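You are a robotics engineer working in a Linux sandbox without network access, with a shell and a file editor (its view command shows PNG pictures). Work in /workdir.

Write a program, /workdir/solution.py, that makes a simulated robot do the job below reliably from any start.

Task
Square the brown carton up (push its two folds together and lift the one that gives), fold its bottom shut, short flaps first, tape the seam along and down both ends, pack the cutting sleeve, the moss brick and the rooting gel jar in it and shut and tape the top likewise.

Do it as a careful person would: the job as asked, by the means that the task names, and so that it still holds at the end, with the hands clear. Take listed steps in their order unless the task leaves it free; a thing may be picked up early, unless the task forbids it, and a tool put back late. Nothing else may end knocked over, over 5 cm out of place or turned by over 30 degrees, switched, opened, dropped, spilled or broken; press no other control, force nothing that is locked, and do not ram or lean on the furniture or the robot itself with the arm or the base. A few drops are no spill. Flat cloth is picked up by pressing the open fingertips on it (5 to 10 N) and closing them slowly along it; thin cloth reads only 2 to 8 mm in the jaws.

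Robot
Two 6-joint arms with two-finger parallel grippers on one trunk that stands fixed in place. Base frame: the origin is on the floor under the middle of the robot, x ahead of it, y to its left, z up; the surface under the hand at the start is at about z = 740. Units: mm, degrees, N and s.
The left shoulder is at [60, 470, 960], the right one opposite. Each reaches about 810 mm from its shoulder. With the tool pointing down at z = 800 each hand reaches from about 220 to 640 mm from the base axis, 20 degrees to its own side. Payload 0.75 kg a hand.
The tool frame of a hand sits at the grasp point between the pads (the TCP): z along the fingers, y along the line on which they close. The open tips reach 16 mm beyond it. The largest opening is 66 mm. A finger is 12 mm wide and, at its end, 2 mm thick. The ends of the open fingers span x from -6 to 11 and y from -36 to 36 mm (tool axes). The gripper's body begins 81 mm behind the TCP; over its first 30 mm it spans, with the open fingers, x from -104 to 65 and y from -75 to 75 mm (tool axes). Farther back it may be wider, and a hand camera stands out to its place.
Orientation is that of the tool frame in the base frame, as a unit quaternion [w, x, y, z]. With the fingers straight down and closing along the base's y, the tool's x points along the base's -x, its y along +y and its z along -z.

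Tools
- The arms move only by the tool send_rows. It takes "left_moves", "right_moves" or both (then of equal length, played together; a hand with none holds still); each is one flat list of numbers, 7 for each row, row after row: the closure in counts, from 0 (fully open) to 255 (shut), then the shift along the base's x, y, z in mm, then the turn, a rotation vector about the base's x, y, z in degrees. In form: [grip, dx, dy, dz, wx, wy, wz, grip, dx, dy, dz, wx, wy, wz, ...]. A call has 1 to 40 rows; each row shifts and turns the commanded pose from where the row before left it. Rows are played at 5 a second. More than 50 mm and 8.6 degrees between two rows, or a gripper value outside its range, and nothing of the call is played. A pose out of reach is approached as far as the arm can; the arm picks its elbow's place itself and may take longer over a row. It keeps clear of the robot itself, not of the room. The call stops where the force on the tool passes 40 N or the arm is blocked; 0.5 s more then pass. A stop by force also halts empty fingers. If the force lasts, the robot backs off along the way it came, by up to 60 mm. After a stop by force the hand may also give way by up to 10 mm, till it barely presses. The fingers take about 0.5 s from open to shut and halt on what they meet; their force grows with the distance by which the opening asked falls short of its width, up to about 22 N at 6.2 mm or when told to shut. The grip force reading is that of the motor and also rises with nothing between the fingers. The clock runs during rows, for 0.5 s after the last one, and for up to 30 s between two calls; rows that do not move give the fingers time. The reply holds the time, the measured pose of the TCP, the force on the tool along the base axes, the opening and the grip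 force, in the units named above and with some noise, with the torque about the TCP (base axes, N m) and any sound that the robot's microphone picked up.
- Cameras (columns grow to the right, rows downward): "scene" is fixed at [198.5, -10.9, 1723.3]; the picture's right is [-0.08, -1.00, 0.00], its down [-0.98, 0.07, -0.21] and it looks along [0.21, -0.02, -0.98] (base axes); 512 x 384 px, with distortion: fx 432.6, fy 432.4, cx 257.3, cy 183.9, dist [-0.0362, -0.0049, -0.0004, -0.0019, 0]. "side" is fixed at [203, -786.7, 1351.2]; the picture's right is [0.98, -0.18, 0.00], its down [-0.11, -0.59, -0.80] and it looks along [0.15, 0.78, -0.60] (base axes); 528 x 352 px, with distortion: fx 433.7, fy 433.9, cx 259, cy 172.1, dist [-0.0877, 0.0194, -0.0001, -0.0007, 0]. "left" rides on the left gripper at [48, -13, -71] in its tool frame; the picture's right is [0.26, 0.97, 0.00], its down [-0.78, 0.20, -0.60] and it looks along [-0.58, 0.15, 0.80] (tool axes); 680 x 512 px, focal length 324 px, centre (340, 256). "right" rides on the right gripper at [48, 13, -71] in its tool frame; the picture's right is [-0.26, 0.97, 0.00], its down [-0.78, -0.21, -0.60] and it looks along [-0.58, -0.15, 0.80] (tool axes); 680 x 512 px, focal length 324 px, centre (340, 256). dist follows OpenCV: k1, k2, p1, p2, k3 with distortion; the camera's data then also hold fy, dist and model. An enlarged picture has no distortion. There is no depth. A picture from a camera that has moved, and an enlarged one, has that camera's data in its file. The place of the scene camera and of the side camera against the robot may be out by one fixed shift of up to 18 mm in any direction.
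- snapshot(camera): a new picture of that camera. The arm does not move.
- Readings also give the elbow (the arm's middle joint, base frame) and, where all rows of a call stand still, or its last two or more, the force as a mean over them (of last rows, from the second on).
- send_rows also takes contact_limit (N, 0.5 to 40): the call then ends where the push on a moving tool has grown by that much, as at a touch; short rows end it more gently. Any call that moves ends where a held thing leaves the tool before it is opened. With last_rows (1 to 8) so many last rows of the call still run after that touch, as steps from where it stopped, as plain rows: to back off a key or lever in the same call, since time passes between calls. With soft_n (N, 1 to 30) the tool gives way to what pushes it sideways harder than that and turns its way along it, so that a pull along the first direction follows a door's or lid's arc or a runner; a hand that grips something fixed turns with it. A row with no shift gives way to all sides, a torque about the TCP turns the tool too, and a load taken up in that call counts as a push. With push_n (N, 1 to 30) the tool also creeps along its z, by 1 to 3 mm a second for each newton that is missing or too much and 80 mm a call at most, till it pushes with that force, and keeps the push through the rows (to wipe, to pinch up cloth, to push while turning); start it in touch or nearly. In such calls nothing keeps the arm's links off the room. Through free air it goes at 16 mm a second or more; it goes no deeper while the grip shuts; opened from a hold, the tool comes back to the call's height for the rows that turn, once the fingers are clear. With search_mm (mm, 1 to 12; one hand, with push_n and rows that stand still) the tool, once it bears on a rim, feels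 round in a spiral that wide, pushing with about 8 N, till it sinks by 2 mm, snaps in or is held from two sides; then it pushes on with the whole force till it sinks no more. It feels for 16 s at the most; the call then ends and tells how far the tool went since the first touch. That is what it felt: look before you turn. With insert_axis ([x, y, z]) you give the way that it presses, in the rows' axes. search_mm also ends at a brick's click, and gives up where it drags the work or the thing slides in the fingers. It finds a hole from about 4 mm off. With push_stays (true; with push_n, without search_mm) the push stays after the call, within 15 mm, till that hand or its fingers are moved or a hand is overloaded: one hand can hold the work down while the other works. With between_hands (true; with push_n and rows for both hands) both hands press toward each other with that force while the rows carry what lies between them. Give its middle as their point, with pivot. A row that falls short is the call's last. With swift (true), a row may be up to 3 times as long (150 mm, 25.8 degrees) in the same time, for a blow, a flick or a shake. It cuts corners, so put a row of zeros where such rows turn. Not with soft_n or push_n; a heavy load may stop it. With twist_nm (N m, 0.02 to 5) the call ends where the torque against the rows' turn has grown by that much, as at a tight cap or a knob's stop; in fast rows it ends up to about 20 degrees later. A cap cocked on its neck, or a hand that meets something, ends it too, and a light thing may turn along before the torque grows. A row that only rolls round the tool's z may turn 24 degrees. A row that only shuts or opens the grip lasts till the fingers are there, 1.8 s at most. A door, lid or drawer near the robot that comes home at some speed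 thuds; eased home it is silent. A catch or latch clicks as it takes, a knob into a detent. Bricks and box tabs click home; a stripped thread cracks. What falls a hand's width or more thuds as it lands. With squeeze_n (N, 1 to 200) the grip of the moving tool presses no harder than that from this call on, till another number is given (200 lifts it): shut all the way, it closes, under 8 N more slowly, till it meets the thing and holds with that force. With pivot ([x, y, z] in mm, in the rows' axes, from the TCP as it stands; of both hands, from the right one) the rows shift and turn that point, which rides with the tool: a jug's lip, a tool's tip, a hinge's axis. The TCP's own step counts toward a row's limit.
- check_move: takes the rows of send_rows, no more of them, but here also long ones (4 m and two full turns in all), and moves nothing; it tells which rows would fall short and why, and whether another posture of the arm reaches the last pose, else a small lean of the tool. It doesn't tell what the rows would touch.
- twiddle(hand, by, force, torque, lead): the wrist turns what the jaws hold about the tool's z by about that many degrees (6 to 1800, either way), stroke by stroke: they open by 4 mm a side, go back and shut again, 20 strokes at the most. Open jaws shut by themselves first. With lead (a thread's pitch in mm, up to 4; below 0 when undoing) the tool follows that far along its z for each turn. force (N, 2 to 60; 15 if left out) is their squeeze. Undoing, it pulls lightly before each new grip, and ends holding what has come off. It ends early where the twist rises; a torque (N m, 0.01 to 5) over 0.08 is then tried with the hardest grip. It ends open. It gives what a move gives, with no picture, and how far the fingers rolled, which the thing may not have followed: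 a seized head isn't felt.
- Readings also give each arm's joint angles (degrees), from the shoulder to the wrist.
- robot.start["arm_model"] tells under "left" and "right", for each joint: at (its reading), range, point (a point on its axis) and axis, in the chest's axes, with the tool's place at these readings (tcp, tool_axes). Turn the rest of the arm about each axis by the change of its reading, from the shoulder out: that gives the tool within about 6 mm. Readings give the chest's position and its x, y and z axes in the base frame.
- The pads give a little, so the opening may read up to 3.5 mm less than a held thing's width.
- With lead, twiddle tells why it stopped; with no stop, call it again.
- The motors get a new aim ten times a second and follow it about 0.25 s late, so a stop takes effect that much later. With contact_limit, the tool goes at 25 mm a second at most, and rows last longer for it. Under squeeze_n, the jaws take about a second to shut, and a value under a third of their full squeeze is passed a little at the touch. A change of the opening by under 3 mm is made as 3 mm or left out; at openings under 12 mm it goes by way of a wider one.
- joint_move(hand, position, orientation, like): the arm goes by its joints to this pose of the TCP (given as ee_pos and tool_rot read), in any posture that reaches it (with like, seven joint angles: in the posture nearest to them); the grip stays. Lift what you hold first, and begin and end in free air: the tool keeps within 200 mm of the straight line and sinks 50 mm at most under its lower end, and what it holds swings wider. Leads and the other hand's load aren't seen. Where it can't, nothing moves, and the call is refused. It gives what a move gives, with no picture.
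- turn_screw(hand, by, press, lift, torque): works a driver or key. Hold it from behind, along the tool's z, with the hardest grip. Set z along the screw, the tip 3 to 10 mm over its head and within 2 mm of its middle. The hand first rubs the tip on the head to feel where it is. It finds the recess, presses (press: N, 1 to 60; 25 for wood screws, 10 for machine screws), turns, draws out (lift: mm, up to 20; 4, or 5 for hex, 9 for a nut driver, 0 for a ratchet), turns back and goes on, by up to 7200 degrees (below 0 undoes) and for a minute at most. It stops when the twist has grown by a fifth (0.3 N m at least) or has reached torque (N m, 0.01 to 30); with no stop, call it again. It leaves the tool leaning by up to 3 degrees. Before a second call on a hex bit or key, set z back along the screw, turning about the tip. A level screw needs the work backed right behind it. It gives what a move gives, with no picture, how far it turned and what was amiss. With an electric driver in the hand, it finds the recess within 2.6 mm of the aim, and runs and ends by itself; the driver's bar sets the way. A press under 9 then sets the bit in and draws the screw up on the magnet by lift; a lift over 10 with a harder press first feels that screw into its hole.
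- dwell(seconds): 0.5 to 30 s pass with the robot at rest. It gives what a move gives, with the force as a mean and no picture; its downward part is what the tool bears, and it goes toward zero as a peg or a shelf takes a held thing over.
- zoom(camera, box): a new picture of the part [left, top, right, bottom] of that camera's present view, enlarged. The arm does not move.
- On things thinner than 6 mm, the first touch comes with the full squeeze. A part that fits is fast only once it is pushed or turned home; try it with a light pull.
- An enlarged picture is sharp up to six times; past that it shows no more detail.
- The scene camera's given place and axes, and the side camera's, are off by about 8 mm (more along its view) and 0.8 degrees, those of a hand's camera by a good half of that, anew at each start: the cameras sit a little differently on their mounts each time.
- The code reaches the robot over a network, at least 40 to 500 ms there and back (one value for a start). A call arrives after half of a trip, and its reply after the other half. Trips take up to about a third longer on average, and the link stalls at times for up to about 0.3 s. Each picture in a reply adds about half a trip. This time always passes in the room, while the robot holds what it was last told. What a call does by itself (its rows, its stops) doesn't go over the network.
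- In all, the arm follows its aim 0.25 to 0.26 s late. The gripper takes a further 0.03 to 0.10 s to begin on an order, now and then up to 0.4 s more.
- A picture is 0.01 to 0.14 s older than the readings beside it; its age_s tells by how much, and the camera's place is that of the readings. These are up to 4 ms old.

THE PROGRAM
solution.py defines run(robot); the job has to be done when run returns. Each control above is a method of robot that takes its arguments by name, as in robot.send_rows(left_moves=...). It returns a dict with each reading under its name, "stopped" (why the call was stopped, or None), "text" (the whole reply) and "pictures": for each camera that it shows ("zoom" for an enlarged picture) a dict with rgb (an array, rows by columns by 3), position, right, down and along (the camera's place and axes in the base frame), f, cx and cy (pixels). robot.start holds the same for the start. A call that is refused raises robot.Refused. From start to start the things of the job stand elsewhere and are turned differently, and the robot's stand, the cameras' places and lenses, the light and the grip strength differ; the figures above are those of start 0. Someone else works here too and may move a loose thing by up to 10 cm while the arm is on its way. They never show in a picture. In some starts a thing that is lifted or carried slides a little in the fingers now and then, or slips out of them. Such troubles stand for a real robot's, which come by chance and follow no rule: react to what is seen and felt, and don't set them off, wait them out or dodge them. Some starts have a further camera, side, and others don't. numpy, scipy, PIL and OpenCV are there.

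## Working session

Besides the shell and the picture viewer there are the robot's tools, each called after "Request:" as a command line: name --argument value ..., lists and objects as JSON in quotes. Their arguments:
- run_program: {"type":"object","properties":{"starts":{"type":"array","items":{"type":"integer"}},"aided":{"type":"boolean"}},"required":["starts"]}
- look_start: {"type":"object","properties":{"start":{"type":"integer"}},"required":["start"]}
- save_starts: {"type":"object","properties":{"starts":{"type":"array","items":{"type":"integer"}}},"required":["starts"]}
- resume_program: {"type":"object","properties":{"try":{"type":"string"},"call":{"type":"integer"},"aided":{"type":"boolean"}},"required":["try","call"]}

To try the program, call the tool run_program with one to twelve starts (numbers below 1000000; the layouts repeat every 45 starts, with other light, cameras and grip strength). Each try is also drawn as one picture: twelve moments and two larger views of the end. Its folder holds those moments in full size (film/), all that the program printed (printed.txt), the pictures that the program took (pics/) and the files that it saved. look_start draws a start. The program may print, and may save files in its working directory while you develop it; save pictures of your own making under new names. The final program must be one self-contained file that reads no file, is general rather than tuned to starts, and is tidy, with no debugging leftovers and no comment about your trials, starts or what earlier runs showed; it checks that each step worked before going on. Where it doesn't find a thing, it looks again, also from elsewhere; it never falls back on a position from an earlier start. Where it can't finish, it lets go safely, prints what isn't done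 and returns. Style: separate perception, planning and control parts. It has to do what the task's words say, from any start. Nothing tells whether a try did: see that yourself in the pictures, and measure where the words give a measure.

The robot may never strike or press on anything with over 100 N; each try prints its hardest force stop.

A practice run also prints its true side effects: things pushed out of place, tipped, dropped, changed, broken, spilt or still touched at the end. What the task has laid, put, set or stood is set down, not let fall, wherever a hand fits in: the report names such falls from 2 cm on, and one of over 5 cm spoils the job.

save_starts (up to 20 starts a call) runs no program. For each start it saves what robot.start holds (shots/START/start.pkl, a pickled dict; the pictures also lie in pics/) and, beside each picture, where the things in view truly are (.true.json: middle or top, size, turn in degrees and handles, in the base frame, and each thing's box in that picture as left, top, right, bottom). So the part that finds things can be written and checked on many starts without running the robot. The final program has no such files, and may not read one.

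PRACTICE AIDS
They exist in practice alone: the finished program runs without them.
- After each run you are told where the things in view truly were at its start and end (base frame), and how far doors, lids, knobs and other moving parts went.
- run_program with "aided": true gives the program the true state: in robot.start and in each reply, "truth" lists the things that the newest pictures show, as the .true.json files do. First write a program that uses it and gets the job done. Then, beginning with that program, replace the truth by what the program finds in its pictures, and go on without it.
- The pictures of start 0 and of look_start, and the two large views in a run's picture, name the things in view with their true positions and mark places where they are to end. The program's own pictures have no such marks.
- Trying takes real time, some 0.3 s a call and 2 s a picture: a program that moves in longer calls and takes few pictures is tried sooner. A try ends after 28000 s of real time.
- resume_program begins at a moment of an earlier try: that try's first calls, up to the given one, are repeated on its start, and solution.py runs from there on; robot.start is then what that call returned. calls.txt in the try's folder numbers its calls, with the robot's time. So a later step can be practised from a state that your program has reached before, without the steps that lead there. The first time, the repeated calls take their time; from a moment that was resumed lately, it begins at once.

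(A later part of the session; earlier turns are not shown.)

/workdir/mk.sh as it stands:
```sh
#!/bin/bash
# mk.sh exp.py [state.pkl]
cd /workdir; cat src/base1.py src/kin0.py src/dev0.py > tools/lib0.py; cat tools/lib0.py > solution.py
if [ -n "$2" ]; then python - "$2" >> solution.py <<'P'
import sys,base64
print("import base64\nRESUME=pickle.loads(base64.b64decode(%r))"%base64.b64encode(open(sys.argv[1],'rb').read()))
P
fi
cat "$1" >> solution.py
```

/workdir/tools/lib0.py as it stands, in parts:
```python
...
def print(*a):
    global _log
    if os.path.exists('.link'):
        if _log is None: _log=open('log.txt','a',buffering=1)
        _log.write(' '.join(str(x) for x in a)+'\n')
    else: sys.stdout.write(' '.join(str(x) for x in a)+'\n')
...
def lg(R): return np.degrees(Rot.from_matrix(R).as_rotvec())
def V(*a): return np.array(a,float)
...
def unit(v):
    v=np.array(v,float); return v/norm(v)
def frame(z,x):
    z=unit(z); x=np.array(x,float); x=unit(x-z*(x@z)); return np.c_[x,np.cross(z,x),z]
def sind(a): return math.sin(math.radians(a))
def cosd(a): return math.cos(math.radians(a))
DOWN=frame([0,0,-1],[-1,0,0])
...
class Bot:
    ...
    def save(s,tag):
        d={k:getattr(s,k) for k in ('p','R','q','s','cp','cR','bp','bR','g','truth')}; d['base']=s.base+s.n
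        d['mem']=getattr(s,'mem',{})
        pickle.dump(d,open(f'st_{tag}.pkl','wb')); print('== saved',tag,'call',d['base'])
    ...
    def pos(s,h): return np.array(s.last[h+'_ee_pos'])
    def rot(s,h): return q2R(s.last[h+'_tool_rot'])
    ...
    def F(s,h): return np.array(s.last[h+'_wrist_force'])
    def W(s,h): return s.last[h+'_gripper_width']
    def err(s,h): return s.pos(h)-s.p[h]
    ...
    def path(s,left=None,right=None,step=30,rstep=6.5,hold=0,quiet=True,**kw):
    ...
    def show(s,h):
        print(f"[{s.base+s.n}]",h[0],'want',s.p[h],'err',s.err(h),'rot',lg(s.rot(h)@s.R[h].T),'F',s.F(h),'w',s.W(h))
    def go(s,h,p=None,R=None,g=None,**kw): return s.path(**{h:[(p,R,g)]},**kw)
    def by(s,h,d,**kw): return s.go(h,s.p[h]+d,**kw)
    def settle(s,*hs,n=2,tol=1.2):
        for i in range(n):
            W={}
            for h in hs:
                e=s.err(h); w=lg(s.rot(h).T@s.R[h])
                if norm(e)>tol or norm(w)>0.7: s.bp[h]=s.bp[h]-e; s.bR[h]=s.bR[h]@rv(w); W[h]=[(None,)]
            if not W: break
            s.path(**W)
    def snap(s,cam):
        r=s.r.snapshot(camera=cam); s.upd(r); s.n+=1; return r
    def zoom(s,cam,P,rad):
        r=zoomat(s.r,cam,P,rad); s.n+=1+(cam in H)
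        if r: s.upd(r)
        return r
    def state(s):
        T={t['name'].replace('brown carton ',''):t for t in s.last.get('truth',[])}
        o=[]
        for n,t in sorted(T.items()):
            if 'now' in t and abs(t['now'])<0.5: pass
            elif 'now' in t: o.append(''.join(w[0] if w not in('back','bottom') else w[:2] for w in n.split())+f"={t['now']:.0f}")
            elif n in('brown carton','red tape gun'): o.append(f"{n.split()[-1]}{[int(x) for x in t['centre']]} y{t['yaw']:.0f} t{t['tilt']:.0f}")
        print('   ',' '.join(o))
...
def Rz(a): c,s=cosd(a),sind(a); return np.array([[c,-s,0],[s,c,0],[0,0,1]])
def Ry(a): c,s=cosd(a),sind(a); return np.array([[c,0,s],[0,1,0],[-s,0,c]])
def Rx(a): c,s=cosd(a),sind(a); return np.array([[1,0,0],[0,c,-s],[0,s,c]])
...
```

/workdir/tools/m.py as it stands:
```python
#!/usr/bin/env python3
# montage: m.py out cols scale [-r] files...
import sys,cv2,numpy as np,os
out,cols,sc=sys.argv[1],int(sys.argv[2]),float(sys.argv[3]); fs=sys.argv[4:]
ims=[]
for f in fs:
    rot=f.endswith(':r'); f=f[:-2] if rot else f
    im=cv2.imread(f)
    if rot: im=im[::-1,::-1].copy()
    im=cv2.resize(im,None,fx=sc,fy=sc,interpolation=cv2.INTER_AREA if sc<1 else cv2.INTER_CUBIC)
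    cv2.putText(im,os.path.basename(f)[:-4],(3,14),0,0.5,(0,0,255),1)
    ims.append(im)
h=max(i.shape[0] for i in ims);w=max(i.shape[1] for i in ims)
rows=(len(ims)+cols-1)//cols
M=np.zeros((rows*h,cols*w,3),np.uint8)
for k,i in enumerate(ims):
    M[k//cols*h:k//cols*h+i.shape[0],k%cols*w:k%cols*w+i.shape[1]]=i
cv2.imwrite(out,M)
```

```bash
cd /workdir; cat src/kin0.py src/dev0.py; cat exp/e15.py; cat exp/e8.py; ls runs | tail -5; ls exp tools
```

```text
SH={'left':np.array([60.,470,960]),'right':np.array([60.,-470,960])}
L1=math.hypot(300,60); A1=math.degrees(math.atan2(60,300)); L2=300.; L3=199.8
QLO=np.array([-175,-104,2,-175,-105,-175.]); QHI=np.array([175,70,178,175,126,175.])
def Rz(a): c,s=cosd(a),sind(a); return np.array([[c,-s,0],[s,c,0],[0,0,1]])
def Ry(a): c,s=cosd(a),sind(a); return np.array([[c,0,s],[0,1,0],[-s,0,c]])
def Rx(a): c,s=cosd(a),sind(a); return np.array([[1,0,0],[0,c,-s],[0,s,c]])
def fk(h,q):
    s=1 if h=='right' else -1
    B=Rz(s*q[0]); e=SH[h]+(B@Ry(q[1]+A1))[:,2]*L1; F=B@Ry(q[1]+q[2]); w=e+F[:,2]*L2
    R=F@Rz(s*q[3])@Ry(q[4])@Rz(s*q[5])
    return w+R[:,2]*L3,R,e,w
def ik(h,p,R,flip=False):
    s=1 if h=='right' else -1
    w=np.array(p,float)-R[:,2]*L3-SH[h]; r=math.hypot(w[0],w[1]); d=math.hypot(r,w[2])
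    c=(d*d-L1*L1-L2*L2)/(2*L1*L2)
    if c>1: return None
    el=math.acos(c); a=math.atan2(r,w[2])-math.atan2(L2*math.sin(el),L1+L2*math.cos(el))
    q0=math.degrees(math.atan2(w[1],w[0])); q1=math.degrees(a)-A1; q2=math.degrees(el)+A1
    M=(Rz(q0)@Ry(q1+q2)).T@R
    b=math.acos(np.clip(M[2,2],-1,1)); a3=math.atan2(M[1,2],M[0,2]); a5=math.atan2(M[2,1],-M[2,0])
    if flip: b,a3,a5=-b,a3+math.pi,a5+math.pi
    wrap=lambda x:(math.degrees(x)+180)%360-180
    return np.array([s*q0,q1,q2,s*wrap(a3),math.degrees(b),s*wrap(a5)])
def proj(c,P):
    d=np.array(P,float)-c['position']; z=d@c['along']
    x=(d@c['right'])/z; y=(d@c['down'])/z
    if 'dist' in c:
        k=c['dist']; r2=x*x+y*y; s=1+k[0]*r2+k[1]*r2*r2
        x,y=x*s+2*k[2]*x*y+k[3]*(r2+2*x*x), y*s+k[2]*(r2+2*y*y)+2*k[3]*x*y
    return np.array([c['cx']+c['f']*x, c['cy']+c.get('fy',c['f'])*y]),z
def zoomat(robot,cam,P,rad):
    c=robot.start['pictures'][cam] if cam in ('scene','side') and cam in robot.start['pictures'] else robot.snapshot(camera=cam)['pictures'][cam]
    (u,v),z=proj(c,P); s=rad*c['f']/z
    H,W=c['rgb'].shape[:2]
    box=[max(0,u-s*W/H),max(0,v-s),min(W,u+s*W/H),min(H,v+s)]
    try: return robot.zoom(camera=cam,box=[int(x) for x in box])
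    except Exception as e: print(e)
def camrot(h):
    sg=1 if h=='left' else -1
    return Rot.from_matrix(np.c_[[0.26*sg,0.97,0],[-0.78,0.2*sg,-0.6],[-0.58,0.15*sg,0.8]]).as_matrix(), V(48,-13*sg,-71)
def T(b,n,k='centre'): return np.array(b.truth[n][k])
SG={'left':1,'right':-1}
def run(robot):
    b=Bot(robot); b.snap('scene'); b.state()
    def box():
        hn,hf=T(b,'front bottom flap','pivot'),T(b,'back bottom flap','pivot')
        return (hn+hf)/2,Rz(b.truth['brown carton']['yaw']+90)
    M,K=box()
    def ang(): return [b.truth[h+' bottom flap']['now'] for h in ('front','back','left','right')],b.truth['brown carton']['centre'],b.truth['brown carton']['yaw']
    hinge={h:T(b,h+' bottom flap','pivot') for h in H}
    def tipw(h,s,z,g=0):
        R=K@Ry(-15)@DOWN; sg=SG[h]
        return (hinge[h]+K@V(20,-sg*s,z)-R@V(0,-sg*33*(1-g/255),16),R,g)
    b.path(**{h:[tipw(h,40,60),tipw(h,40,0),tipw(h,35,-35)] for h in H},step=12); print(ang())
    b.path(**{h:[tipw(h,12,-35,190)] for h in H},step=3,ramp=True); print(ang(),b.W('left'),b.W('right'))
    b.path(**{h:[tipw(h,35,-35,0),tipw(h,40,0),tipw(h,40,60),tipw(h,-20,130)] for h in H},step=10,ramp=True); print(ang())
    b.go('left',[330,230,1050],DOWN)
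    M,K=box()
    def pinch(M,K,up=0): return (M+K@V(76,0,5+up),K@frame([0,0,-1],[0,-1,0]))
    b.path(right=[pinch(M,K,105)]); b.settle('right'); b.path(right=[pinch(M,K)],step=15); b.go('right',g=255,hold=2)
    M1=V(400,-100,M[2]); y0=b.truth['brown carton']['yaw']+90
    b.path(right=[pinch(M,K,18)]+[pinch(M+(M1-M)*t,Rz(y0+(-90-y0)*t),18) for t in (0.25,0.5,0.75,1)]+[pinch(M1,Rz(-90),-3)],step=12,rstep=4,quiet=False)
    b.go('right',g=0,hold=2); b.by('right',[0,0,105]); b.snap('scene'); b.state(); b.save('turned')
    M,K=box(); K=K@Rz(90)
    def vb(h,pitch,out,z):
        sg=SG[h]; R=K@frame([0,-sg*cosd(pitch),-sind(pitch)],[-1,0,0])
        return (M+K@V(0,sg*(78.5+out),z)-R@V(0,sg*33,16),R,0)
    b.path(**{h:[vb(h,30,90,90),vb(h,5,30,-15),vb(h,5,15,-15)] for h in H},quiet=False); b.settle(*H)
    for pitch,out,z in ((5,0,-15),(15,-5,-15),(25,-7,-15),(35,-7,-17),(45,-7,-22),(50,-6,-30),(50,-4,-40),(50,-3,-50),(50,-3,-58)):
        b.path(**{h:[vb(h,pitch,out,z)] for h in H},step=5,rstep=3); print(pitch,z,b.err('left'),b.err('right'),ang())
        if pitch==35: b.snap('scene')
    b.snap('scene'); b.snap('left'); b.save('long')
def gun(b):
    t=b.truth['red tape gun']; print('  gun',t['centre'],t['yaw'],t['tilt'],t.get('handles'),t['foot_top_z'], [n for n in b.truth if 'tape' in n], b.last['text'].count('\n'))
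def run(robot):
    b=Bot(robot); b.g['right']=255; b.state()
    b.go('right',[430,-150,1100],Ry(-17)@DOWN,hold=4); b.snap('scene'); gun(b)
    b.go('right',[430,-150,1080],DOWN,hold=4); gun(b)
    b.path(left=[([400,-40,950],frame([0,-1,-1.2],[-1,0,0]),255)])
    b.go('left',[400,-60,770],step=20)
    b.go('left',[400,-60,745],step=5)
    b.go('right',[430,-230,1040],hold=2); gun(b)
    b.go('right',[430,-230,1000],step=5,hold=2); gun(b)
    b.snap('side'); b.snap('left')
    for i in range(5):
        b.go('right',b.p['right']+[0,-20,0],step=6); gun(b); b.state()
    b.snap('side'); b.snap('left'); b.snap('right')
    for i in range(3):
        b.go('right',b.p['right']+[0,-10,20],step=6); gun(b); b.state()
    b.snap('side'); b.snap('left'); b.zoom('scene',[430,-280,800],120)
    print(b.last['text'])
028_start43
029_start43
030_start43
031_start43
032_start43
exp:
e1.py
e10.py
e11.py
e12.py
e13.py
e14.py
e15.py
e2.py
e3.py
e4.py
e5.py
e6.py
e7.py
e8.py
e9.py

tools:
last.sh
lib0.py
m.py
mont.py
```

```bash
cd /workdir; cat tools/last.sh; cat runs/032_start43/log.txt | cut -c1-260; ls runs/032_start43 runs/032_start43/pics; cat exp/e7.py; python -c "
import json
for t in json.load(open('shots/43/pics/000_scene.true.json')) if 0 else []: print(t)
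"; ls shots/43 shots/43/pics
```

```text
#!/bin/bash
# last.sh [cols] [scale] : log and montage of the newest run
cd /workdir; R=$(ls -d runs/* | sort -V | tail -1); echo $R; cat $R/log.txt 2>/dev/null; grep -A12 Traceback $R/printed.txt
F=$(ls $R/pics/*.png | grep -v /000_); [ -n "$F" ] && tools/m.py view/a.png ${1:-3} ${2:-0.7} $F
    babof=-1 batf=1 baw=93 carton[293, -86, 866] y-99 t90 fbof=-1 ftf=1 lbof=85 lw=87 rbof=99 rw=87
([-0.9, -1.4, 128.2, 140.0], [293.0, -86.0, 866.0], -99.0)
([-0.9, -1.4, 154.7, 166.5], [291.0, -87.0, 867.0], -99.0) 17.8 17.6
([-0.9, -1.4, 97.9, 99.3], [290.0, -88.0, 866.0], -100.0)
[96] r want [ 400. -176.  919.] err [2.  0.6 2.9] rot [ 0.5 -0.3  0.2] F [ 2.6  0.6 13.2] w 2.9
    babof=-1 baw=93 carton[412, -25, 866] y178 t90 fbof=-1 ftf=1 lbof=95 lw=87 rbof=99 rw=87
== saved turned call 99
[100] l want [410.2   5.  936.3] err [1.3 0.4 0.5] rot [-0.1  0.3 -0. ] F [-6.7  5.1  2.7] w 65.9
[100] r want [ 402.8 -208.   936.3] err [ 0.6 -0.3 -0.7] rot [ 0.2 -0.  -0. ] F [-5.5 -1.6  2.7] w 65.5
5 -15 [2.8 1.5 1.2] [ 0.9 -0.6  1.1] ([3.4, 3.4, 95.2, 99.2], [414.0, -23.0, 866.0], 178.0)
15 -15 [ 8.5  7.6 -0.9] [ 3.8 -5.5 -1. ] ([15.0, 17.5, 95.2, 99.2], [419.0, -22.0, 868.0], 177.0)
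25 -15 [11.8  8.6  5.5] [ 5.1 -7.2  1.3] ([25.2, 29.7, 95.1, 99.1], [420.0, -23.0, 866.0], 177.0)
35 -17 [13.   8.5  6.9] [ 5.6 -7.7  2.5] ([36.4, 43.3, 91.9, 99.1], [420.0, -24.0, 866.0], 177.0)
45 -22 [14.4  9.  11.9] [ 6.2 -7.8  5.9] ([46.8, 57.7, 91.9, 99.1], [420.0, -25.0, 866.0], 177.0)
50 -30 [15.3  8.5 19.6] [ 6.5 -6.3 11. ] ([52.3, 66.1, 91.8, 99.1], [420.0, -25.0, 866.0], 177.0)
50 -40 [15.1  6.3 20.7] [ 7.5 -5.4 12.2] ([59.3, 75.3, 91.8, 99.1], [420.0, -26.0, 866.0], 177.0)
50 -50 [15.2  4.6 23.5] [ 7.6 -5.1 10.7] ([66.4, 88.3, 91.8, 99.1], [420.0, -26.0, 866.0], 177.0)
50 -58 [15.6  4.5 27. ] [ 7.5 -4.5 15.9] ([70.7, 90.5, 91.8, 99.1], [420.0, -26.0, 866.0], 177.0)
== saved long call 114
runs/032_start43:
calls.txt
film
film.png
log.txt
pics
printed.txt
solution.py
st_long.pkl
st_turned.pkl

runs/032_start43/pics:
116_scene.json
116_scene.png
130_scene.json
130_scene.png
138_scene.json
138_scene.png
144_scene.json
144_scene.png
145_left.json
145_left.png
def gun(b):
    t=b.truth['red tape gun']; print('  gun',t['centre'],t['yaw'],t['tilt'],t.get('handles'),t['foot_top_z'])
def run(robot):
    b=Bot(robot); b.state()
    b.go('right',[350,-577,900],DOWN,0,quiet=True)
    b.go('right',[350,-577,769],DOWN,0,quiet=True); b.settle('right',[350,-577,774],DOWN); b.show('right')
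    b.go('right',g=255,hold=4); gun(b)
    p0=b.p['right'].copy()
    for a in (20,40,60,75):
        b.go('right',p0+[260*(1-cosd(a))*0.8,0,260*sind(a)],step=15,quiet=True); gun(b)
    b.go('right',[480,-500,1100],step=15,hold=3); gun(b)
    b.go('right',[430,-250,1100],step=15,hold=3); gun(b)
    b.snap('right'); b.snap('scene'); b.snap('side')
    Rc,pc=camrot('left')
    C=frame([0,-1,-0.25],[-1,0,0]); R=C@Rc.T
    R=frame([0,-1,-0.6],[0,0,-1])
    b.go('left',[430,-60,930],R)
    for yaw in (0,90,180):
        b.go('right',R=Rz(-yaw)@DOWN,hold=5,quiet=True); gun(b)
        b.snap('left'); b.zoom('left',[430,-250,860],70)
shots/43:
pics
start.pkl

shots/43/pics:
000_left.json
000_left.png
000_left.true.json
000_right.json
000_right.png
000_right.true.json
000_scene.json
000_scene.png
000_scene.true.json
000_side.json
000_side.png
000_side.true.json
```

View /workdir/start0/pics/000_side.png

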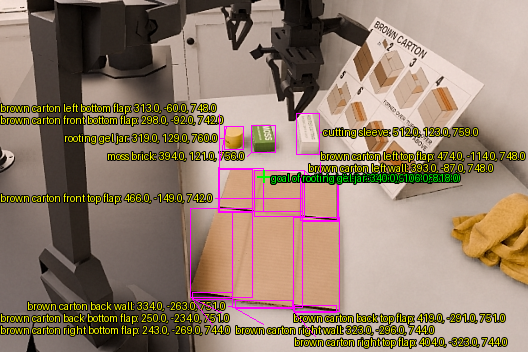

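```bash
cd /workdir; ls view; ls runs/020_start43/pics runs/021_start43/pics; cat runs/020_start43/log.txt | cut -c1-300 | head -30; python - <<'P'
import json
for t in json.load(open('shots/43/pics/000_scene.true.json')) if isinstance(json.load(open('shots/43/pics/000_scene.true.json')),list) else json.load(open('shots/43/pics/000_scene.true.json')).values():
    print(str(t)[:420])
P
```

```text
a.png
m0.png
m1.png
m2.png
m3.png
runs/020_start43/pics:
000_left.json
000_left.png
000_right.json
000_right.png
000_scene.json
000_scene.png
000_side.json
000_side.png
015_right.json
015_right.png
016_scene.json
016_scene.png
017_side.json
017_side.png
021_left.json
021_left.png
022_left.json
022_left.png
023_zoom.json
023_zoom.png
025_left.json
025_left.png
026_left.json
026_left.png
027_zoom.json
027_zoom.png
030_left.json
030_left.png
031_left.json
031_left.png
032_zoom.json
032_zoom.png

runs/021_start43/pics:
018_scene.json
018_scene.png
027_side.json
027_side.png
028_left.json
028_left.png
035_side.json
035_side.png
036_left.json
036_left.png
037_right.json
037_right.png
042_side.json
042_side.png
043_left.json
043_left.png
044_scene.json
044_scene.png
045_zoom.json
045_zoom.png
    baw=178 carton[430, -145, 742] y-90 t0 lw=2 gun[470, -560, 769] y0 t0
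[4] r cmd [ 349.  -577.2  766.1] err [-0.7  0.2  6.2] rot [ 0.8 -0.8 -0. ] F [-2.2  0.6  1.9] w 66.0
[5] r cmd [ 349.  -577.2  766.1] err [-1.2  0.6  6.1] rot [ 0.9 -0.7 -0. ] F [-2.  -0.4  3.2] w 21.8
  gun [470.0, -559.0, 769.0] -1.0 0 [[376.0, -576.0, 769.0]] [740.0, 798.0]
  gun [472.0, -559.0, 809.0] -1.0 16 [[381.0, -574.0, 834.0]] [738.0, 879.0]
  gun [497.0, -560.0, 847.0] -1.0 34 [[419.0, -576.0, 899.0]] [736.0, 957.0]
  gun [521.0, -561.0, 878.0] -2.0 57 [[469.0, -576.0, 957.0]] [734.0, 1023.0]
  gun [549.0, -561.0, 889.0] -2.0 69 [[515.0, -578.0, 976.0]] [735.0, 1042.0]
[10] r cmd [ 480. -500. 1100.] err [  5.9  -2.2 -19.8] rot [ 0.9  3.  -0.1] F [ 0.5 -1.3 -9.4] w 21.8
  gun [523.0, -487.0, 950.0] -4.0 74 [[497.0, -502.0, 1040.0]] [794.0, 1106.0]
[11] r cmd [ 430. -250. 1100.] err [ 1.5 -1.3 -2.8] rot [0.1 0.5 0.1] F [-10.4  -7.1 -10.7] w 21.8
  gun [472.0, -242.0, 967.0] -8.0 73 [[445.0, -255.0, 1057.0]] [810.0, 1125.0]
[15] l cmd [430. -60. 930.] err [-2.7  2.9 -1. ] rot [ 0.7  1.3 -0.6] F [-8.8  6.5  0.4] w 66.0
  gun [475.0, -239.0, 964.0] -7.0 73 [[447.0, -253.0, 1053.0]] [807.0, 1121.0]
  gun [445.0, -293.0, 963.0] -98.0 73 [[431.0, -265.0, 1052.0]] [806.0, 1120.0]
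  gun [408.0, -291.0, 969.0] -144.0 72 [[422.0, -260.0, 1058.0]] [813.0, 1125.0]
0.0
[{'name': 'brown carton', 'centre': [430.0, -145.0, 742.0], 'size': [220.0, 101.0, 4.0], 'yaw': -90.0, 'tilt': 0, 'foot_top_z': [740.0, 743.0], 'box': [238, 210, 326, 256]}, {'name': 'cutting sleeve', 'centre': [560.0, 120.0, 759.0], 'size': [140.0, 42.0, 38.0], 'yaw': -90.0, 'tilt': 0, 'foot_top_z': [740.0, 778.0], 'box': [113, 222, 154, 270]}, {'name': 'brown carton inside', 'top': [385.0, -145.0, 818.0], 'size': [
```

```bash
cd /workdir; tools/m.py view/a.png 3 0.8 runs/020_start43/pics/0{15_right,17_side,22_left,23_zoom,27_zoom,32_zoom}.png; grep -l . runs/*/pics/*zoom.png | head -30
```

```text
runs/005_start17/pics/001_zoom.png
runs/005_start17/pics/002_zoom.png
runs/006_start43/pics/003_zoom.png
runs/007_start43/pics/004_zoom.png
runs/007_start43/pics/006_zoom.png
runs/007_start43/pics/010_zoom.png
runs/007_start43/pics/016_zoom.png
runs/007_start43/pics/018_zoom.png
runs/007_start43/pics/024_zoom.png
runs/008_start2/pics/004_zoom.png
runs/008_start2/pics/006_zoom.png
runs/008_start2/pics/009_zoom.png
runs/008_start2/pics/010_zoom.png
runs/009_start43/pics/008_zoom.png
runs/009_start43/pics/018_zoom.png
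runs/009_start43/pics/029_zoom.png
runs/010_start43/pics/006_zoom.png
runs/010_start43/pics/013_zoom.png
runs/010_start43/pics/026_zoom.png
runs/011_start43/pics/043_zoom.png
runs/012_start43/pics/012_zoom.png
runs/012_start43/pics/019_zoom.png
runs/012_start43/pics/021_zoom.png
runs/012_start43/pics/026_zoom.png
runs/012_start43/pics/032_zoom.png
runs/013_start43/pics/023_zoom.png
runs/013_start43/pics/041_zoom.png
runs/013_start43/pics/060_zoom.png
runs/014_start43/pics/013_zoom.png
runs/014_start43/pics/015_zoom.png
```

View /workdir/view/a.png

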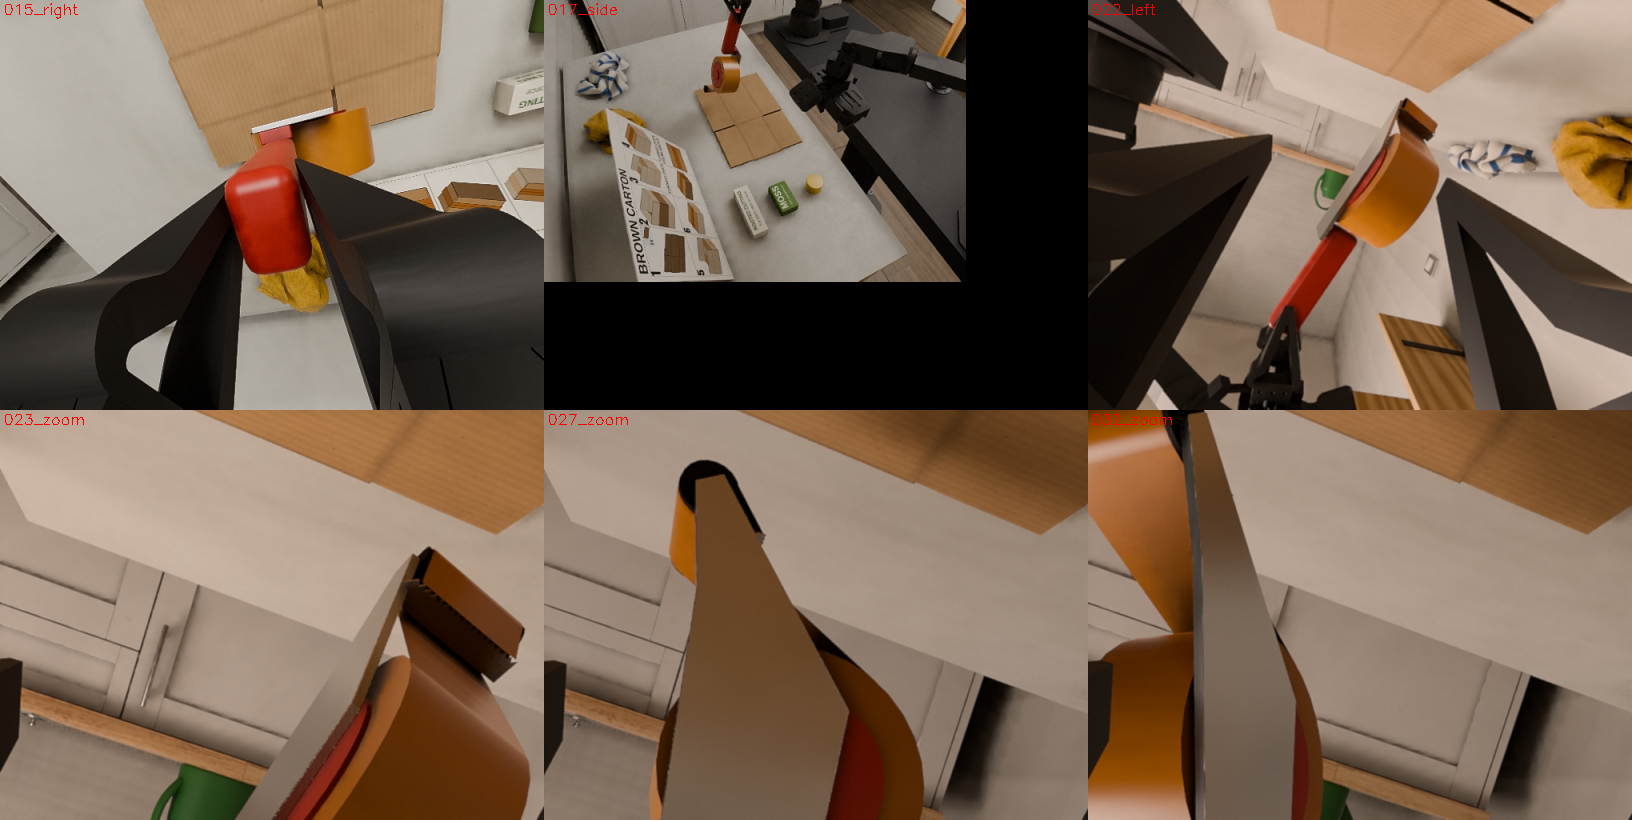

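```bash
cd /workdir; tools/m.py view/a.png 4 0.6 runs/005_start17/pics/*zoom.png runs/006_start43/pics/*zoom.png runs/007_start43/pics/*zoom.png runs/008_start2/pics/*zoom.png
```

```text
(no output)
```

View /workdir/view/a.png

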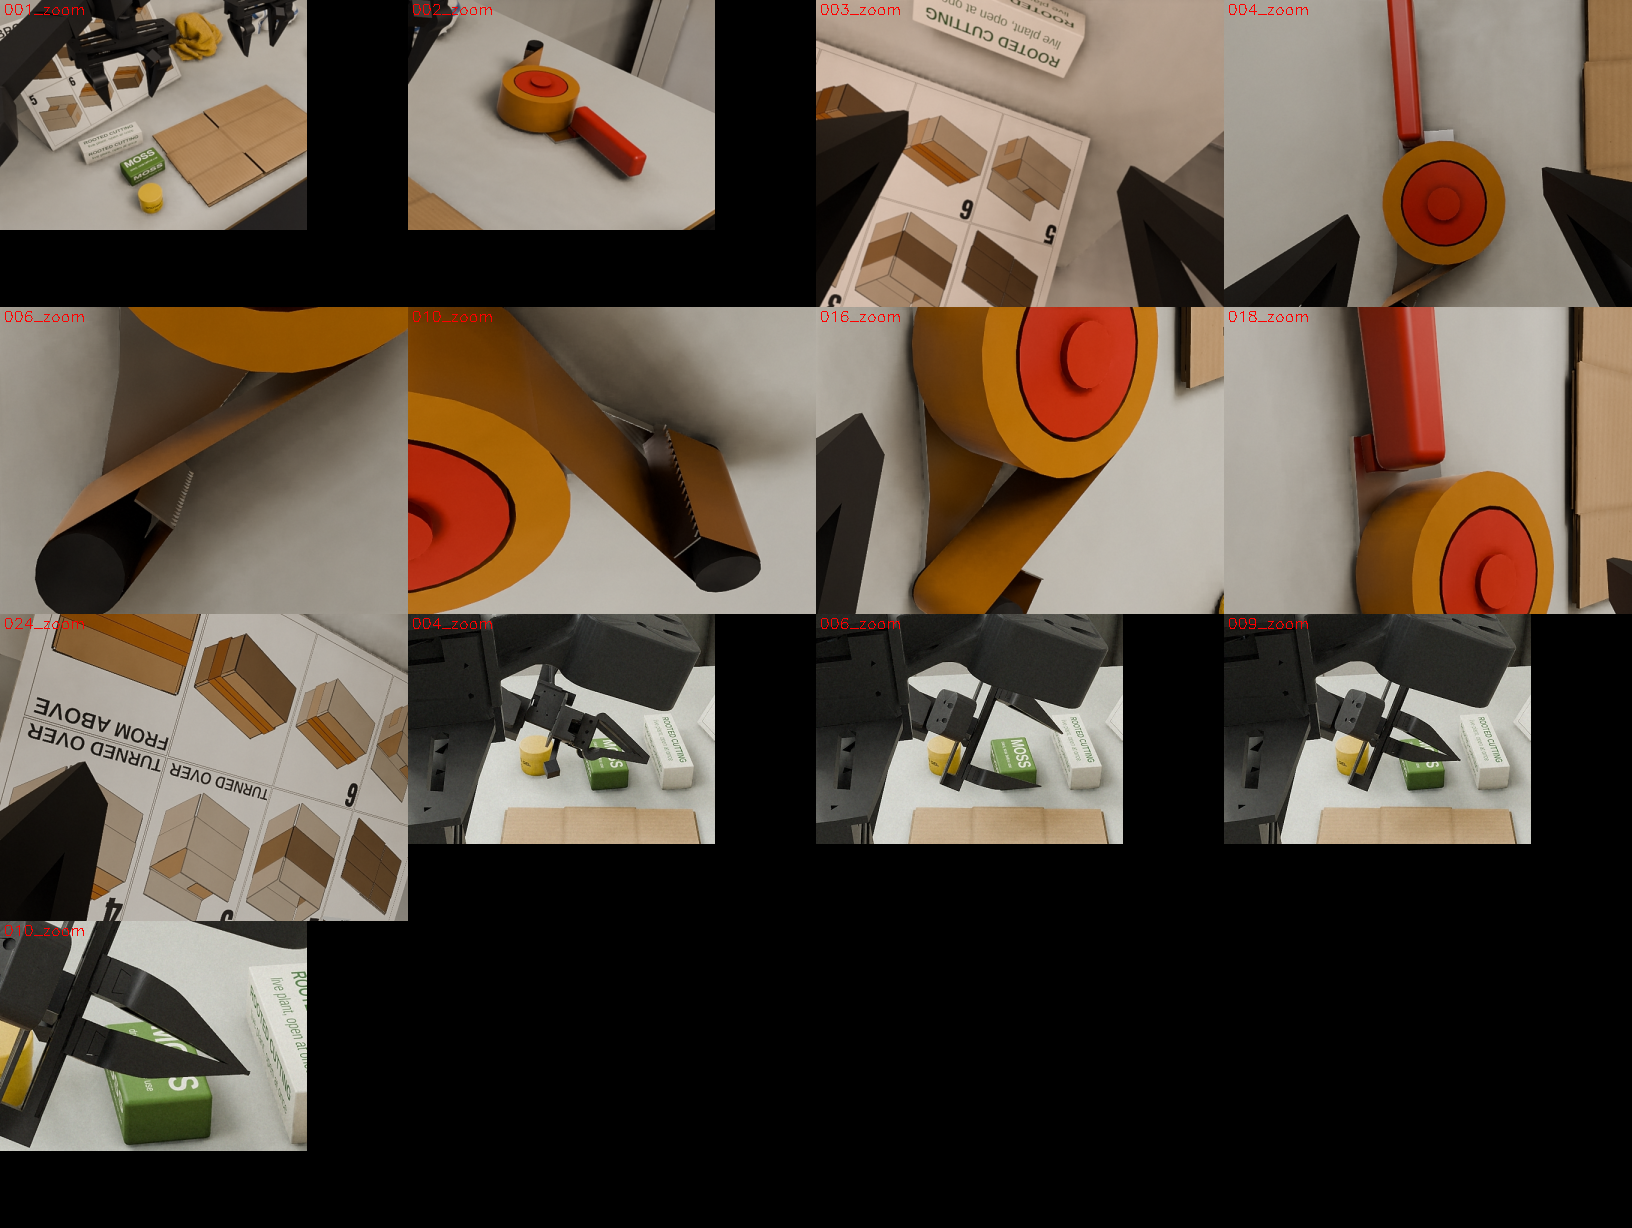

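```bash
cd /workdir; cat > exp/c1.py <<'E'
def T(b,n,k='centre'): return np.array(b.truth[n][k])
SG={'left':1,'right':-1}
def box(b,end='bottom'):
    hn,hf=T(b,f'front {end} flap','pivot'),T(b,f'back {end} flap','pivot')
    K=Rz(b.truth['brown carton']['yaw'])
    if K[0,0]<0: K=K@Rz(180)
    return (hn+hf)/2,K
def ang(b,end='bottom'): return [b.truth[h+f' {end} flap']['now'] for h in ('front','back','left','right')],b.truth['brown carton']['centre'],b.truth['brown carton']['yaw']
def gunpose(b):
    t=b.truth['red tape gun']; c=np.array(t['centre']); d=unit(c-np.array(t['handles'][0])); y=b.rot('right')[:,1]
    z=unit(np.cross(d,y)); G=np.c_[d,np.cross(z,d),z]@Rz(-9.7)
    return c+G@V(141,-50,0),G
def gun(b):
    p,G=gunpose(b); t=b.truth['red tape gun']; Rl=b.rot('right').T@G
    print('  roller',p,'xg',(G[:,0]*100).round(),'tilt',t['tilt'],'beta',round(math.degrees(math.atan2(Rl[2,0],-Rl[0,0])),1),'in tool',b.rot('right').T@(p-b.pos('right')))
E
cat > exp/e16.py <<'E'
def run(robot):
    b=Bot(robot); b.snap('scene'); b.state()
    M,K=box(b)
    b.by('left',[0,20,70],step=10); b.by('left',[0,40,40]); print(ang(b))
    R=K@frame([0,-cosd(33),-sind(33)],[0,0,-1])
    def tip(a,r,pre,x=-25):
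        return (M+K@V(x,75-r*sind(a)+(3.5-pre)*cosd(a),r*cosd(a)+(3.5-pre)*sind(a))-R@V(6,0,16),R,255)
    b.path(left=[tip(35,60,-25)]); b.settle('left')
    for a,pre in ((35,0),(50,5),(65,8),(80,10),(90,10)):
        b.path(left=[tip(a,60,pre)],step=6); print(a,b.err('left'),ang(b))
    b.path(left=[tip(90,92,6)],step=6); print(b.err('left'),ang(b))
    b.path(left=[tip(90,92,20)],step=6); print(b.err('left'),ang(b)); b.snap('left')
    b.by('right',[0,-15,70],step=10); b.by('right',[0,-60,40]); print(b.err('left'),ang(b)); b.snap('scene'); b.snap('right')
    b.save('held')
    b.go('right',[380,-450,1000],DOWN); b.go('right',[385,-577,850]); b.settle('right'); b.go('right',[385,-577,769],step=15)
    b.go('right',g=255,hold=4); gun(b)
    p0=b.p['right'].copy()
    for a in (20,40,60,75):
        b.go('right',p0+[226*(1-cosd(a))*0.8,0,226*sind(a)],step=15); gun(b)
    b.go('right',[480,-500,1100],step=15,hold=3); gun(b); b.snap('right')
    b.go('right',[450,-400,1120],Rz(-90)@DOWN,step=15,hold=3); gun(b)
    b.go('right',R=Rx(70)@Rz(-90)@DOWN,rstep=4,hold=3); gun(b)
    b.go('right',R=Rx(45)@Rz(-90)@DOWN,rstep=4,hold=3); b.show('right'); b.settle('right'); gun(b)
    b.snap('right'); b.snap('scene'); b.snap('side'); print(ang(b)); b.save('gun')
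E
cat exp/c1.py exp/e16.py > exp/x.py; ./mk.sh exp/x.py runs/032_start43/st_long.pkl
```

```text
(no output)
```

Request:
resume_program --try "032_start43" --call 114 --aided true

```text
start 43: the program ran to its end; ended at 289 s after 35 calls; force stops 0; side effects: swap carton back bottom is still touched; tape gun is still touched; swap carton front bottom is still touched; picture: runs/033_start43/film.png
truly, at the start (base frame, mm): brown carton middle [430.0, -145.0, 742.0], turned -90.0 degrees; cutting sleeve middle [560.0, 120.0, 759.0], turned -90.0 degrees; brown carton inside top [385.0, -145.0, 818.0], turned -90.0 degrees; moss brick middle [460.0, 120.0, 756.0], turned -90.0 degrees; rooting gel jar middle [360.0, 120.0, 760.0], turned -90.0 degrees; brown carton front bottom flap middle [341.0, -145.0, 742.0], turned to 0.0 degrees (shut 90.0, open 0.0); brown carton left bottom flap middle [345.0, -110.0, 748.0], turned to 0.0 degrees (shut 90.0, open 0.0); brown carton back bottom flap middle [341.0, -295.0, 751.0], turned to 0.0 degrees (shut 90.0, open 0.0); brown carton left wall middle [430.0, -110.0, 748.0], turned to 2.0 degrees (shut 90.0, open 0.0); brown carton back wall middle [430.0, -295.0, 751.0], turned to 178.0 degrees (shut 90.0, open 0.0); brown carton front top flap middle [519.0, -145.0, 742.0], turned to 0.0 degrees (shut 90.0, open 0.0); brown carton left top flap middle [515.0, -110.0, 748.0], turned to 0.0 degrees (shut 90.0, open 0.0); brown carton back top flap middle [519.0, -295.0, 751.0], turned to 0.0 degrees (shut 90.0, open 0.0); red tape gun middle [470.0, -560.0, 769.0], turned 0.0 degrees
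truly, at the end (base frame, mm): brown carton middle [417.0, -21.0, 866.0], turned 177.0 degrees; cutting sleeve middle [560.0, 120.0, 759.0], turned -90.0 degrees; brown carton inside top [413.0, -97.0, 911.0], turned 177.0 degrees; moss brick middle [465.0, 140.0, 756.0], turned -91.0 degrees; rooting gel jar middle [360.0, 120.0, 760.0], turned -90.0 degrees; brown carton back bottom flap middle [407.0, -136.0, 917.0], turned to 90.6 degrees (shut 90.0, open 0.0); brown carton front bottom flap middle [415.0, -59.0, 921.0], turned to 84.2 degrees (shut 90.0, open 0.0); brown carton right bottom flap middle [337.0, -94.0, 907.0], turned to 99.1 degrees (shut 90.0, open 0.0); brown carton back wall middle [405.0, -174.0, 866.0], turned to 91.5 degrees (shut 90.0, open 0.0); brown carton left bottom flap middle [484.0, -101.0, 911.0], turned to 93.5 degrees (shut 90.0, open 0.0); brown carton right wall middle [299.0, -91.0, 866.0], turned to 88.5 degrees (shut 90.0, open 0.0); red tape gun middle [461.0, -405.0, 1022.0], turned -135.0 degrees; brown carton left wall middle [522.0, -104.0, 866.0], turned to 88.5 degrees (shut 90.0, open 0.0); brown carton back top flap middle [405.0, -174.0, 778.0], turned to 0.1 degrees (shut 90.0, open 0.0); brown carton right top flap middle [299.0, -91.0, 782.0], turned to -0.0 degrees (shut 90.0, open 0.0); brown carton front top flap middle [417.0, -22.0, 778.0], turned to 1.5 degrees (shut 90.0, open 0.0)
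truly, parts that move: brown carton front bottom flap turns from 90 (shut) to 0 (open) degrees: 0 at the start, -0.9 to 87 on the way, 84.2 at the end; brown carton left bottom flap turns from 90 (shut) to 0 (open) degrees: 0 at the start, 0 to 154.7 on the way, 93.5 at the end; brown carton back bottom flap turns from 90 (shut) to 0 (open) degrees: 0 at the start, -1.4 to 90.6 on the way, 90.6 at the end; brown carton left wall turns from 90 (shut) to 0 (open) degrees: 2 at the start, 2 to 88.7 on the way, 88.5 at the end; brown carton back wall turns from 90 (shut) to 0 (open) degrees: 178 at the start, 91.3 to 178 on the way, 91.5 at the end; brown carton front top flap turns from 90 (shut) to 0 (open) degrees: 0 at the start, -1.3 to 2.1 on the way, 1.5 at the end; brown carton left top flap turns from 90 (shut) to 0 (open) degrees: 0 at the start, 0 to 0.1 on the way, 0.1 at the end; brown carton back top flap turns from 90 (shut) to 0 (open) degrees: 0 at the start, -0.3 to 4.1 on the way, 0.1 at the end
```

```bash
cd /workdir; tools/last.sh 4 0.7
```

```text
runs/033_start43
    babof=90 batf=4 baw=93 carton[420, -26, 866] y177 t90 fbof=71 ftf=-1 lbof=92 lw=87 rbof=99 rw=87
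([36.0, 90.5, 91.8, 99.1], [417.0, -21.0, 866.0], 177.0)
35 [0.2 0.6 1.4] ([36.0, 90.5, 91.8, 99.1], [417.0, -20.0, 866.0], 177.0)
50 [1.5 1.4 2.3] ([51.8, 90.5, 91.8, 99.1], [417.0, -20.0, 866.0], 177.0)
65 [1.9 1.7 5.1] ([66.0, 90.5, 91.8, 99.1], [417.0, -20.0, 866.0], 177.0)
80 [ 3.1 -0.8 10.5] ([77.5, 90.5, 91.8, 99.1], [417.0, -20.0, 866.0], 177.0)
90 [ 2.5 -1.3 10.1] ([87.0, 90.5, 91.8, 99.1], [417.0, -20.0, 866.0], 177.0)
[2.3 1.1 6.3] ([81.2, 90.5, 91.8, 99.1], [417.0, -20.0, 866.0], 177.0)
[ 2.1 -2.  15.7] ([83.9, 90.5, 92.4, 99.1], [417.0, -20.0, 866.0], 177.0)
[ 1.5 -2.8 15.7] ([84.1, 90.6, 93.5, 99.1], [417.0, -21.0, 866.0], 177.0)
== saved held call 130
  roller [ 611.  -609.1  768.9] xg [100.  -0.  -0.] tilt 0 beta -0.3 in tool [-227.5  -32.    -2.7]
  roller [ 610.6 -612.7  768.8] xg [ 95.  -1. -31.] tilt 18 beta 16.6 in tool [-220.8  -36.6   65.5]
  roller [ 610.5 -612.5  766.9] xg [ 80.  -1. -60.] tilt 37 beta 35.3 in tool [-191.2  -37.   134.6]
  roller [ 603.3 -612.6  761.1] xg [ 54.  -1. -84.] tilt 58 beta 55.8 in tool [-136.2  -35.4  196. ]
  roller [ 601.1 -612.5  757. ] xg [ 34.  -1. -94.] tilt 70 beta 68.9 in tool [-90.8 -34.4 222.8]
  roller [ 557.6 -536.5  863.5] xg [ 31.  -1. -95.] tilt 72 beta 70.1 in tool [-86.1 -36.2 224.7]
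  roller [ 407.5 -484.   887.5] xg [ -3. -33. -94.] tilt 71 beta 70.3 in tool [-86.  -39.5 225.1]
  roller [ 404.1 -313.   895.4] xg [ -4.  37. -93.] tilt 112 beta 42.2 in tool [-175.   -42.   159.4]
[145] r want [ 450. -400. 1120.] err [-0.2 -1.6 -9.1] rot [ 0.5  1.1 -0.4] F [ 1.4 -0.6 -8.4] w 21.8
  roller [ 405.1 -412.5  883.5] xg [  -4.   -5. -100.] tilt 87 beta 42.1 in tool [-175.7  -43.   158.5]
([84.2, 90.6, 93.5, 99.1], [417.0, -21.0, 866.0], 177.0)
== saved gun call 149
```

View /workdir/view/a.png

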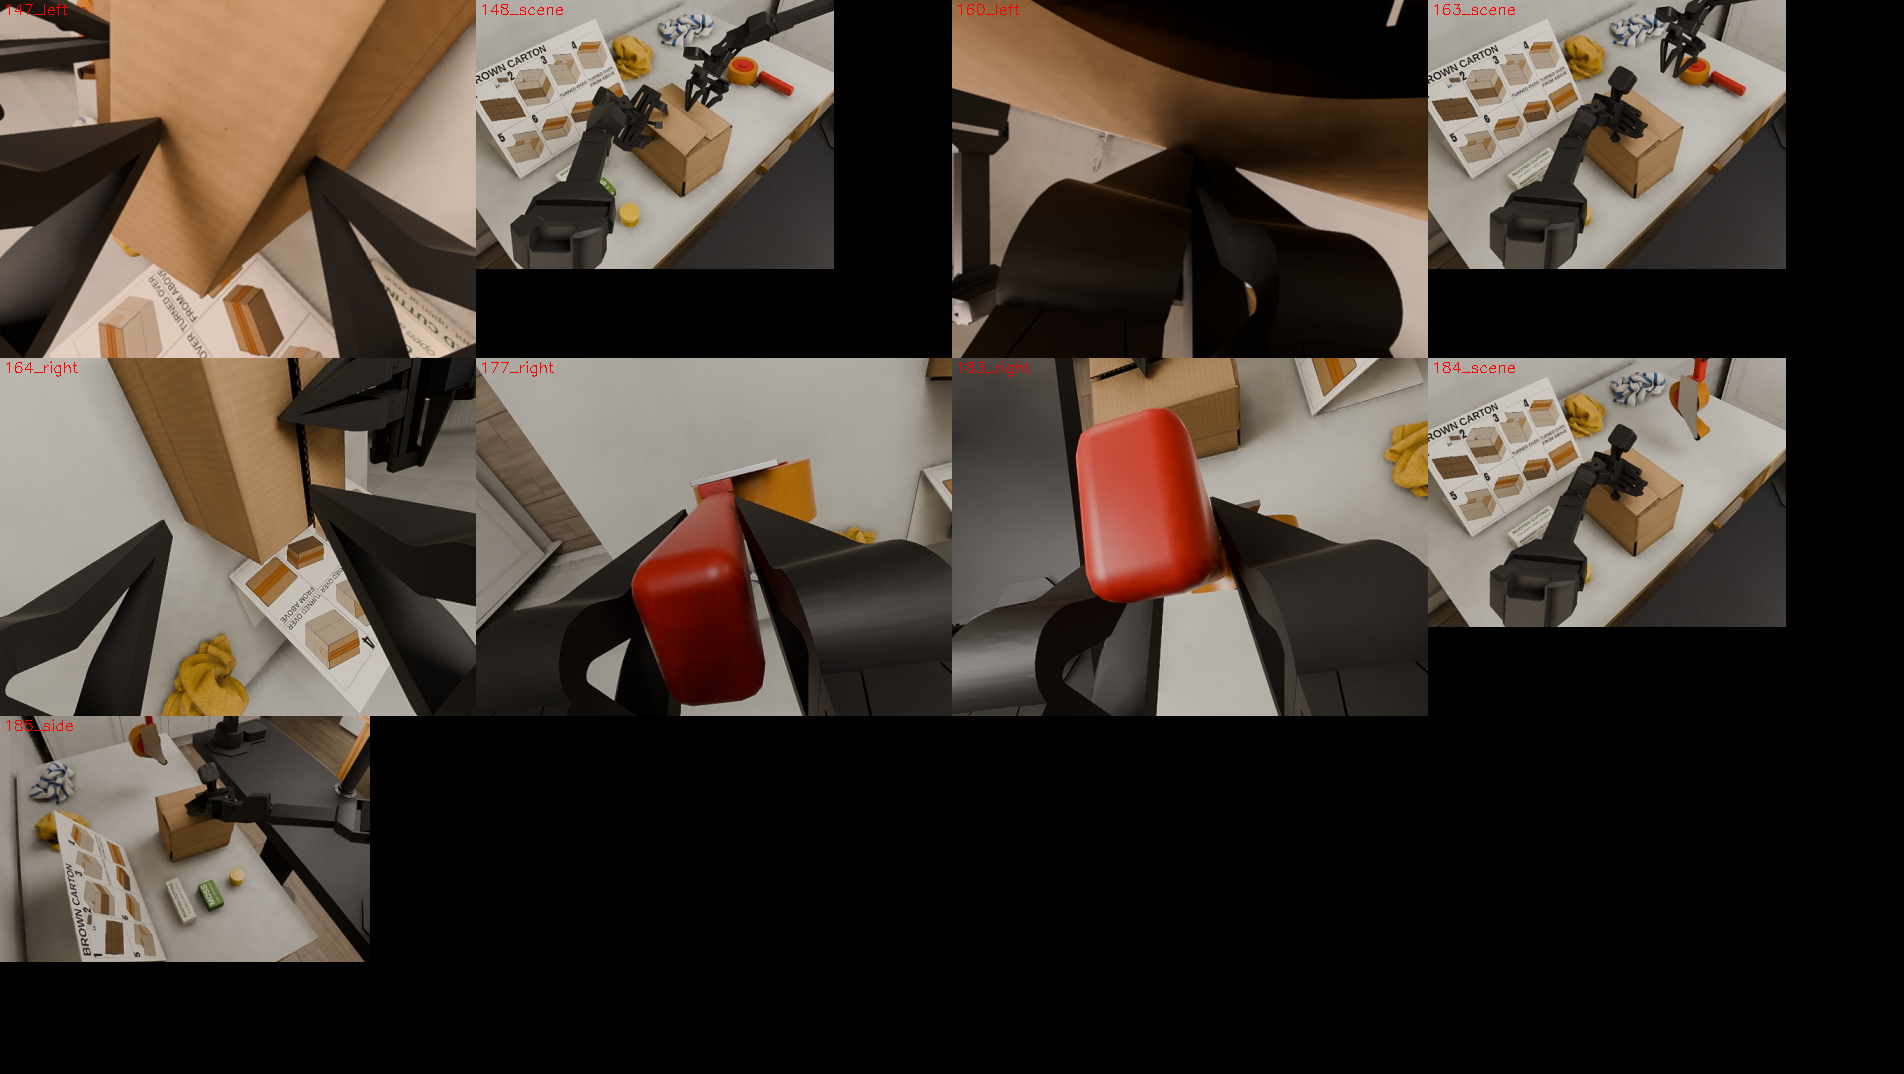

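```bash
cd /workdir; cat >> exp/c1.py <<'E'
class Gun:
    def __init__(s,b,M,K):
        s.b,s.M,s.K=b,M,K; s.fix()
    def fix(s):
        b=s.b; p,G=gunpose(b); s.Rl=b.rot('right').T@G; s.pl=b.rot('right').T@(p-b.pos('right'))
    def at(s,x,z,lean=0,y=0):
        G=s.K@Ry(-lean)@np.c_[[0,0,-1],[1,0,0],[0,-1,0]]; R=G@s.Rl.T
        return (s.M+s.K@V(x,y,z)-R@s.pl,R)
    def tell(s,*a):
        b=s.b; p,G=gunpose(b); print(*a,'roller',s.K.T@(p-s.M),'xg',(s.K.T@G[:,0]*100).round(),'err',b.err('right'),lg(b.rot('right')@b.R['right'].T),'F',b.F('right'),'w',b.W('right'),ang(b))
E
cat > exp/e17.py <<'E'
def run(robot):
    b=Bot(robot); b.snap('scene'); b.state()
    M,K=box(b); g=Gun(b,M,K)
    b.path(right=[g.at(145,50,0,-150),g.at(145,50)]); b.settle('right'); b.snap('scene'); g.fix(); g.tell('above')
    b.path(right=[g.at(145,-45)],step=15); b.settle('right'); g.tell('beside')
    for x,z in ((130,-45),(120,-45),(112,-45),(112,-30),(112,-15),(112,0),(110,8),(100,6),(80,4),(60,4),(40,4),(20,4)):
        b.path(right=[g.at(x,z)],step=4); g.tell(x,z)
        if (x,z) in((112,-45),(112,0),(80,4),(20,4)): b.zoom('side',M+K@V(90,0,0),110)
    b.zoom('scene',M+K@V(90,0,0),110)
    print(b.last['text']); b.save('half')
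E
cat exp/c1.py exp/e17.py > exp/x.py; ./mk.sh exp/x.py runs/033_start43/st_gun.pkl
```

```text
(no output)
```

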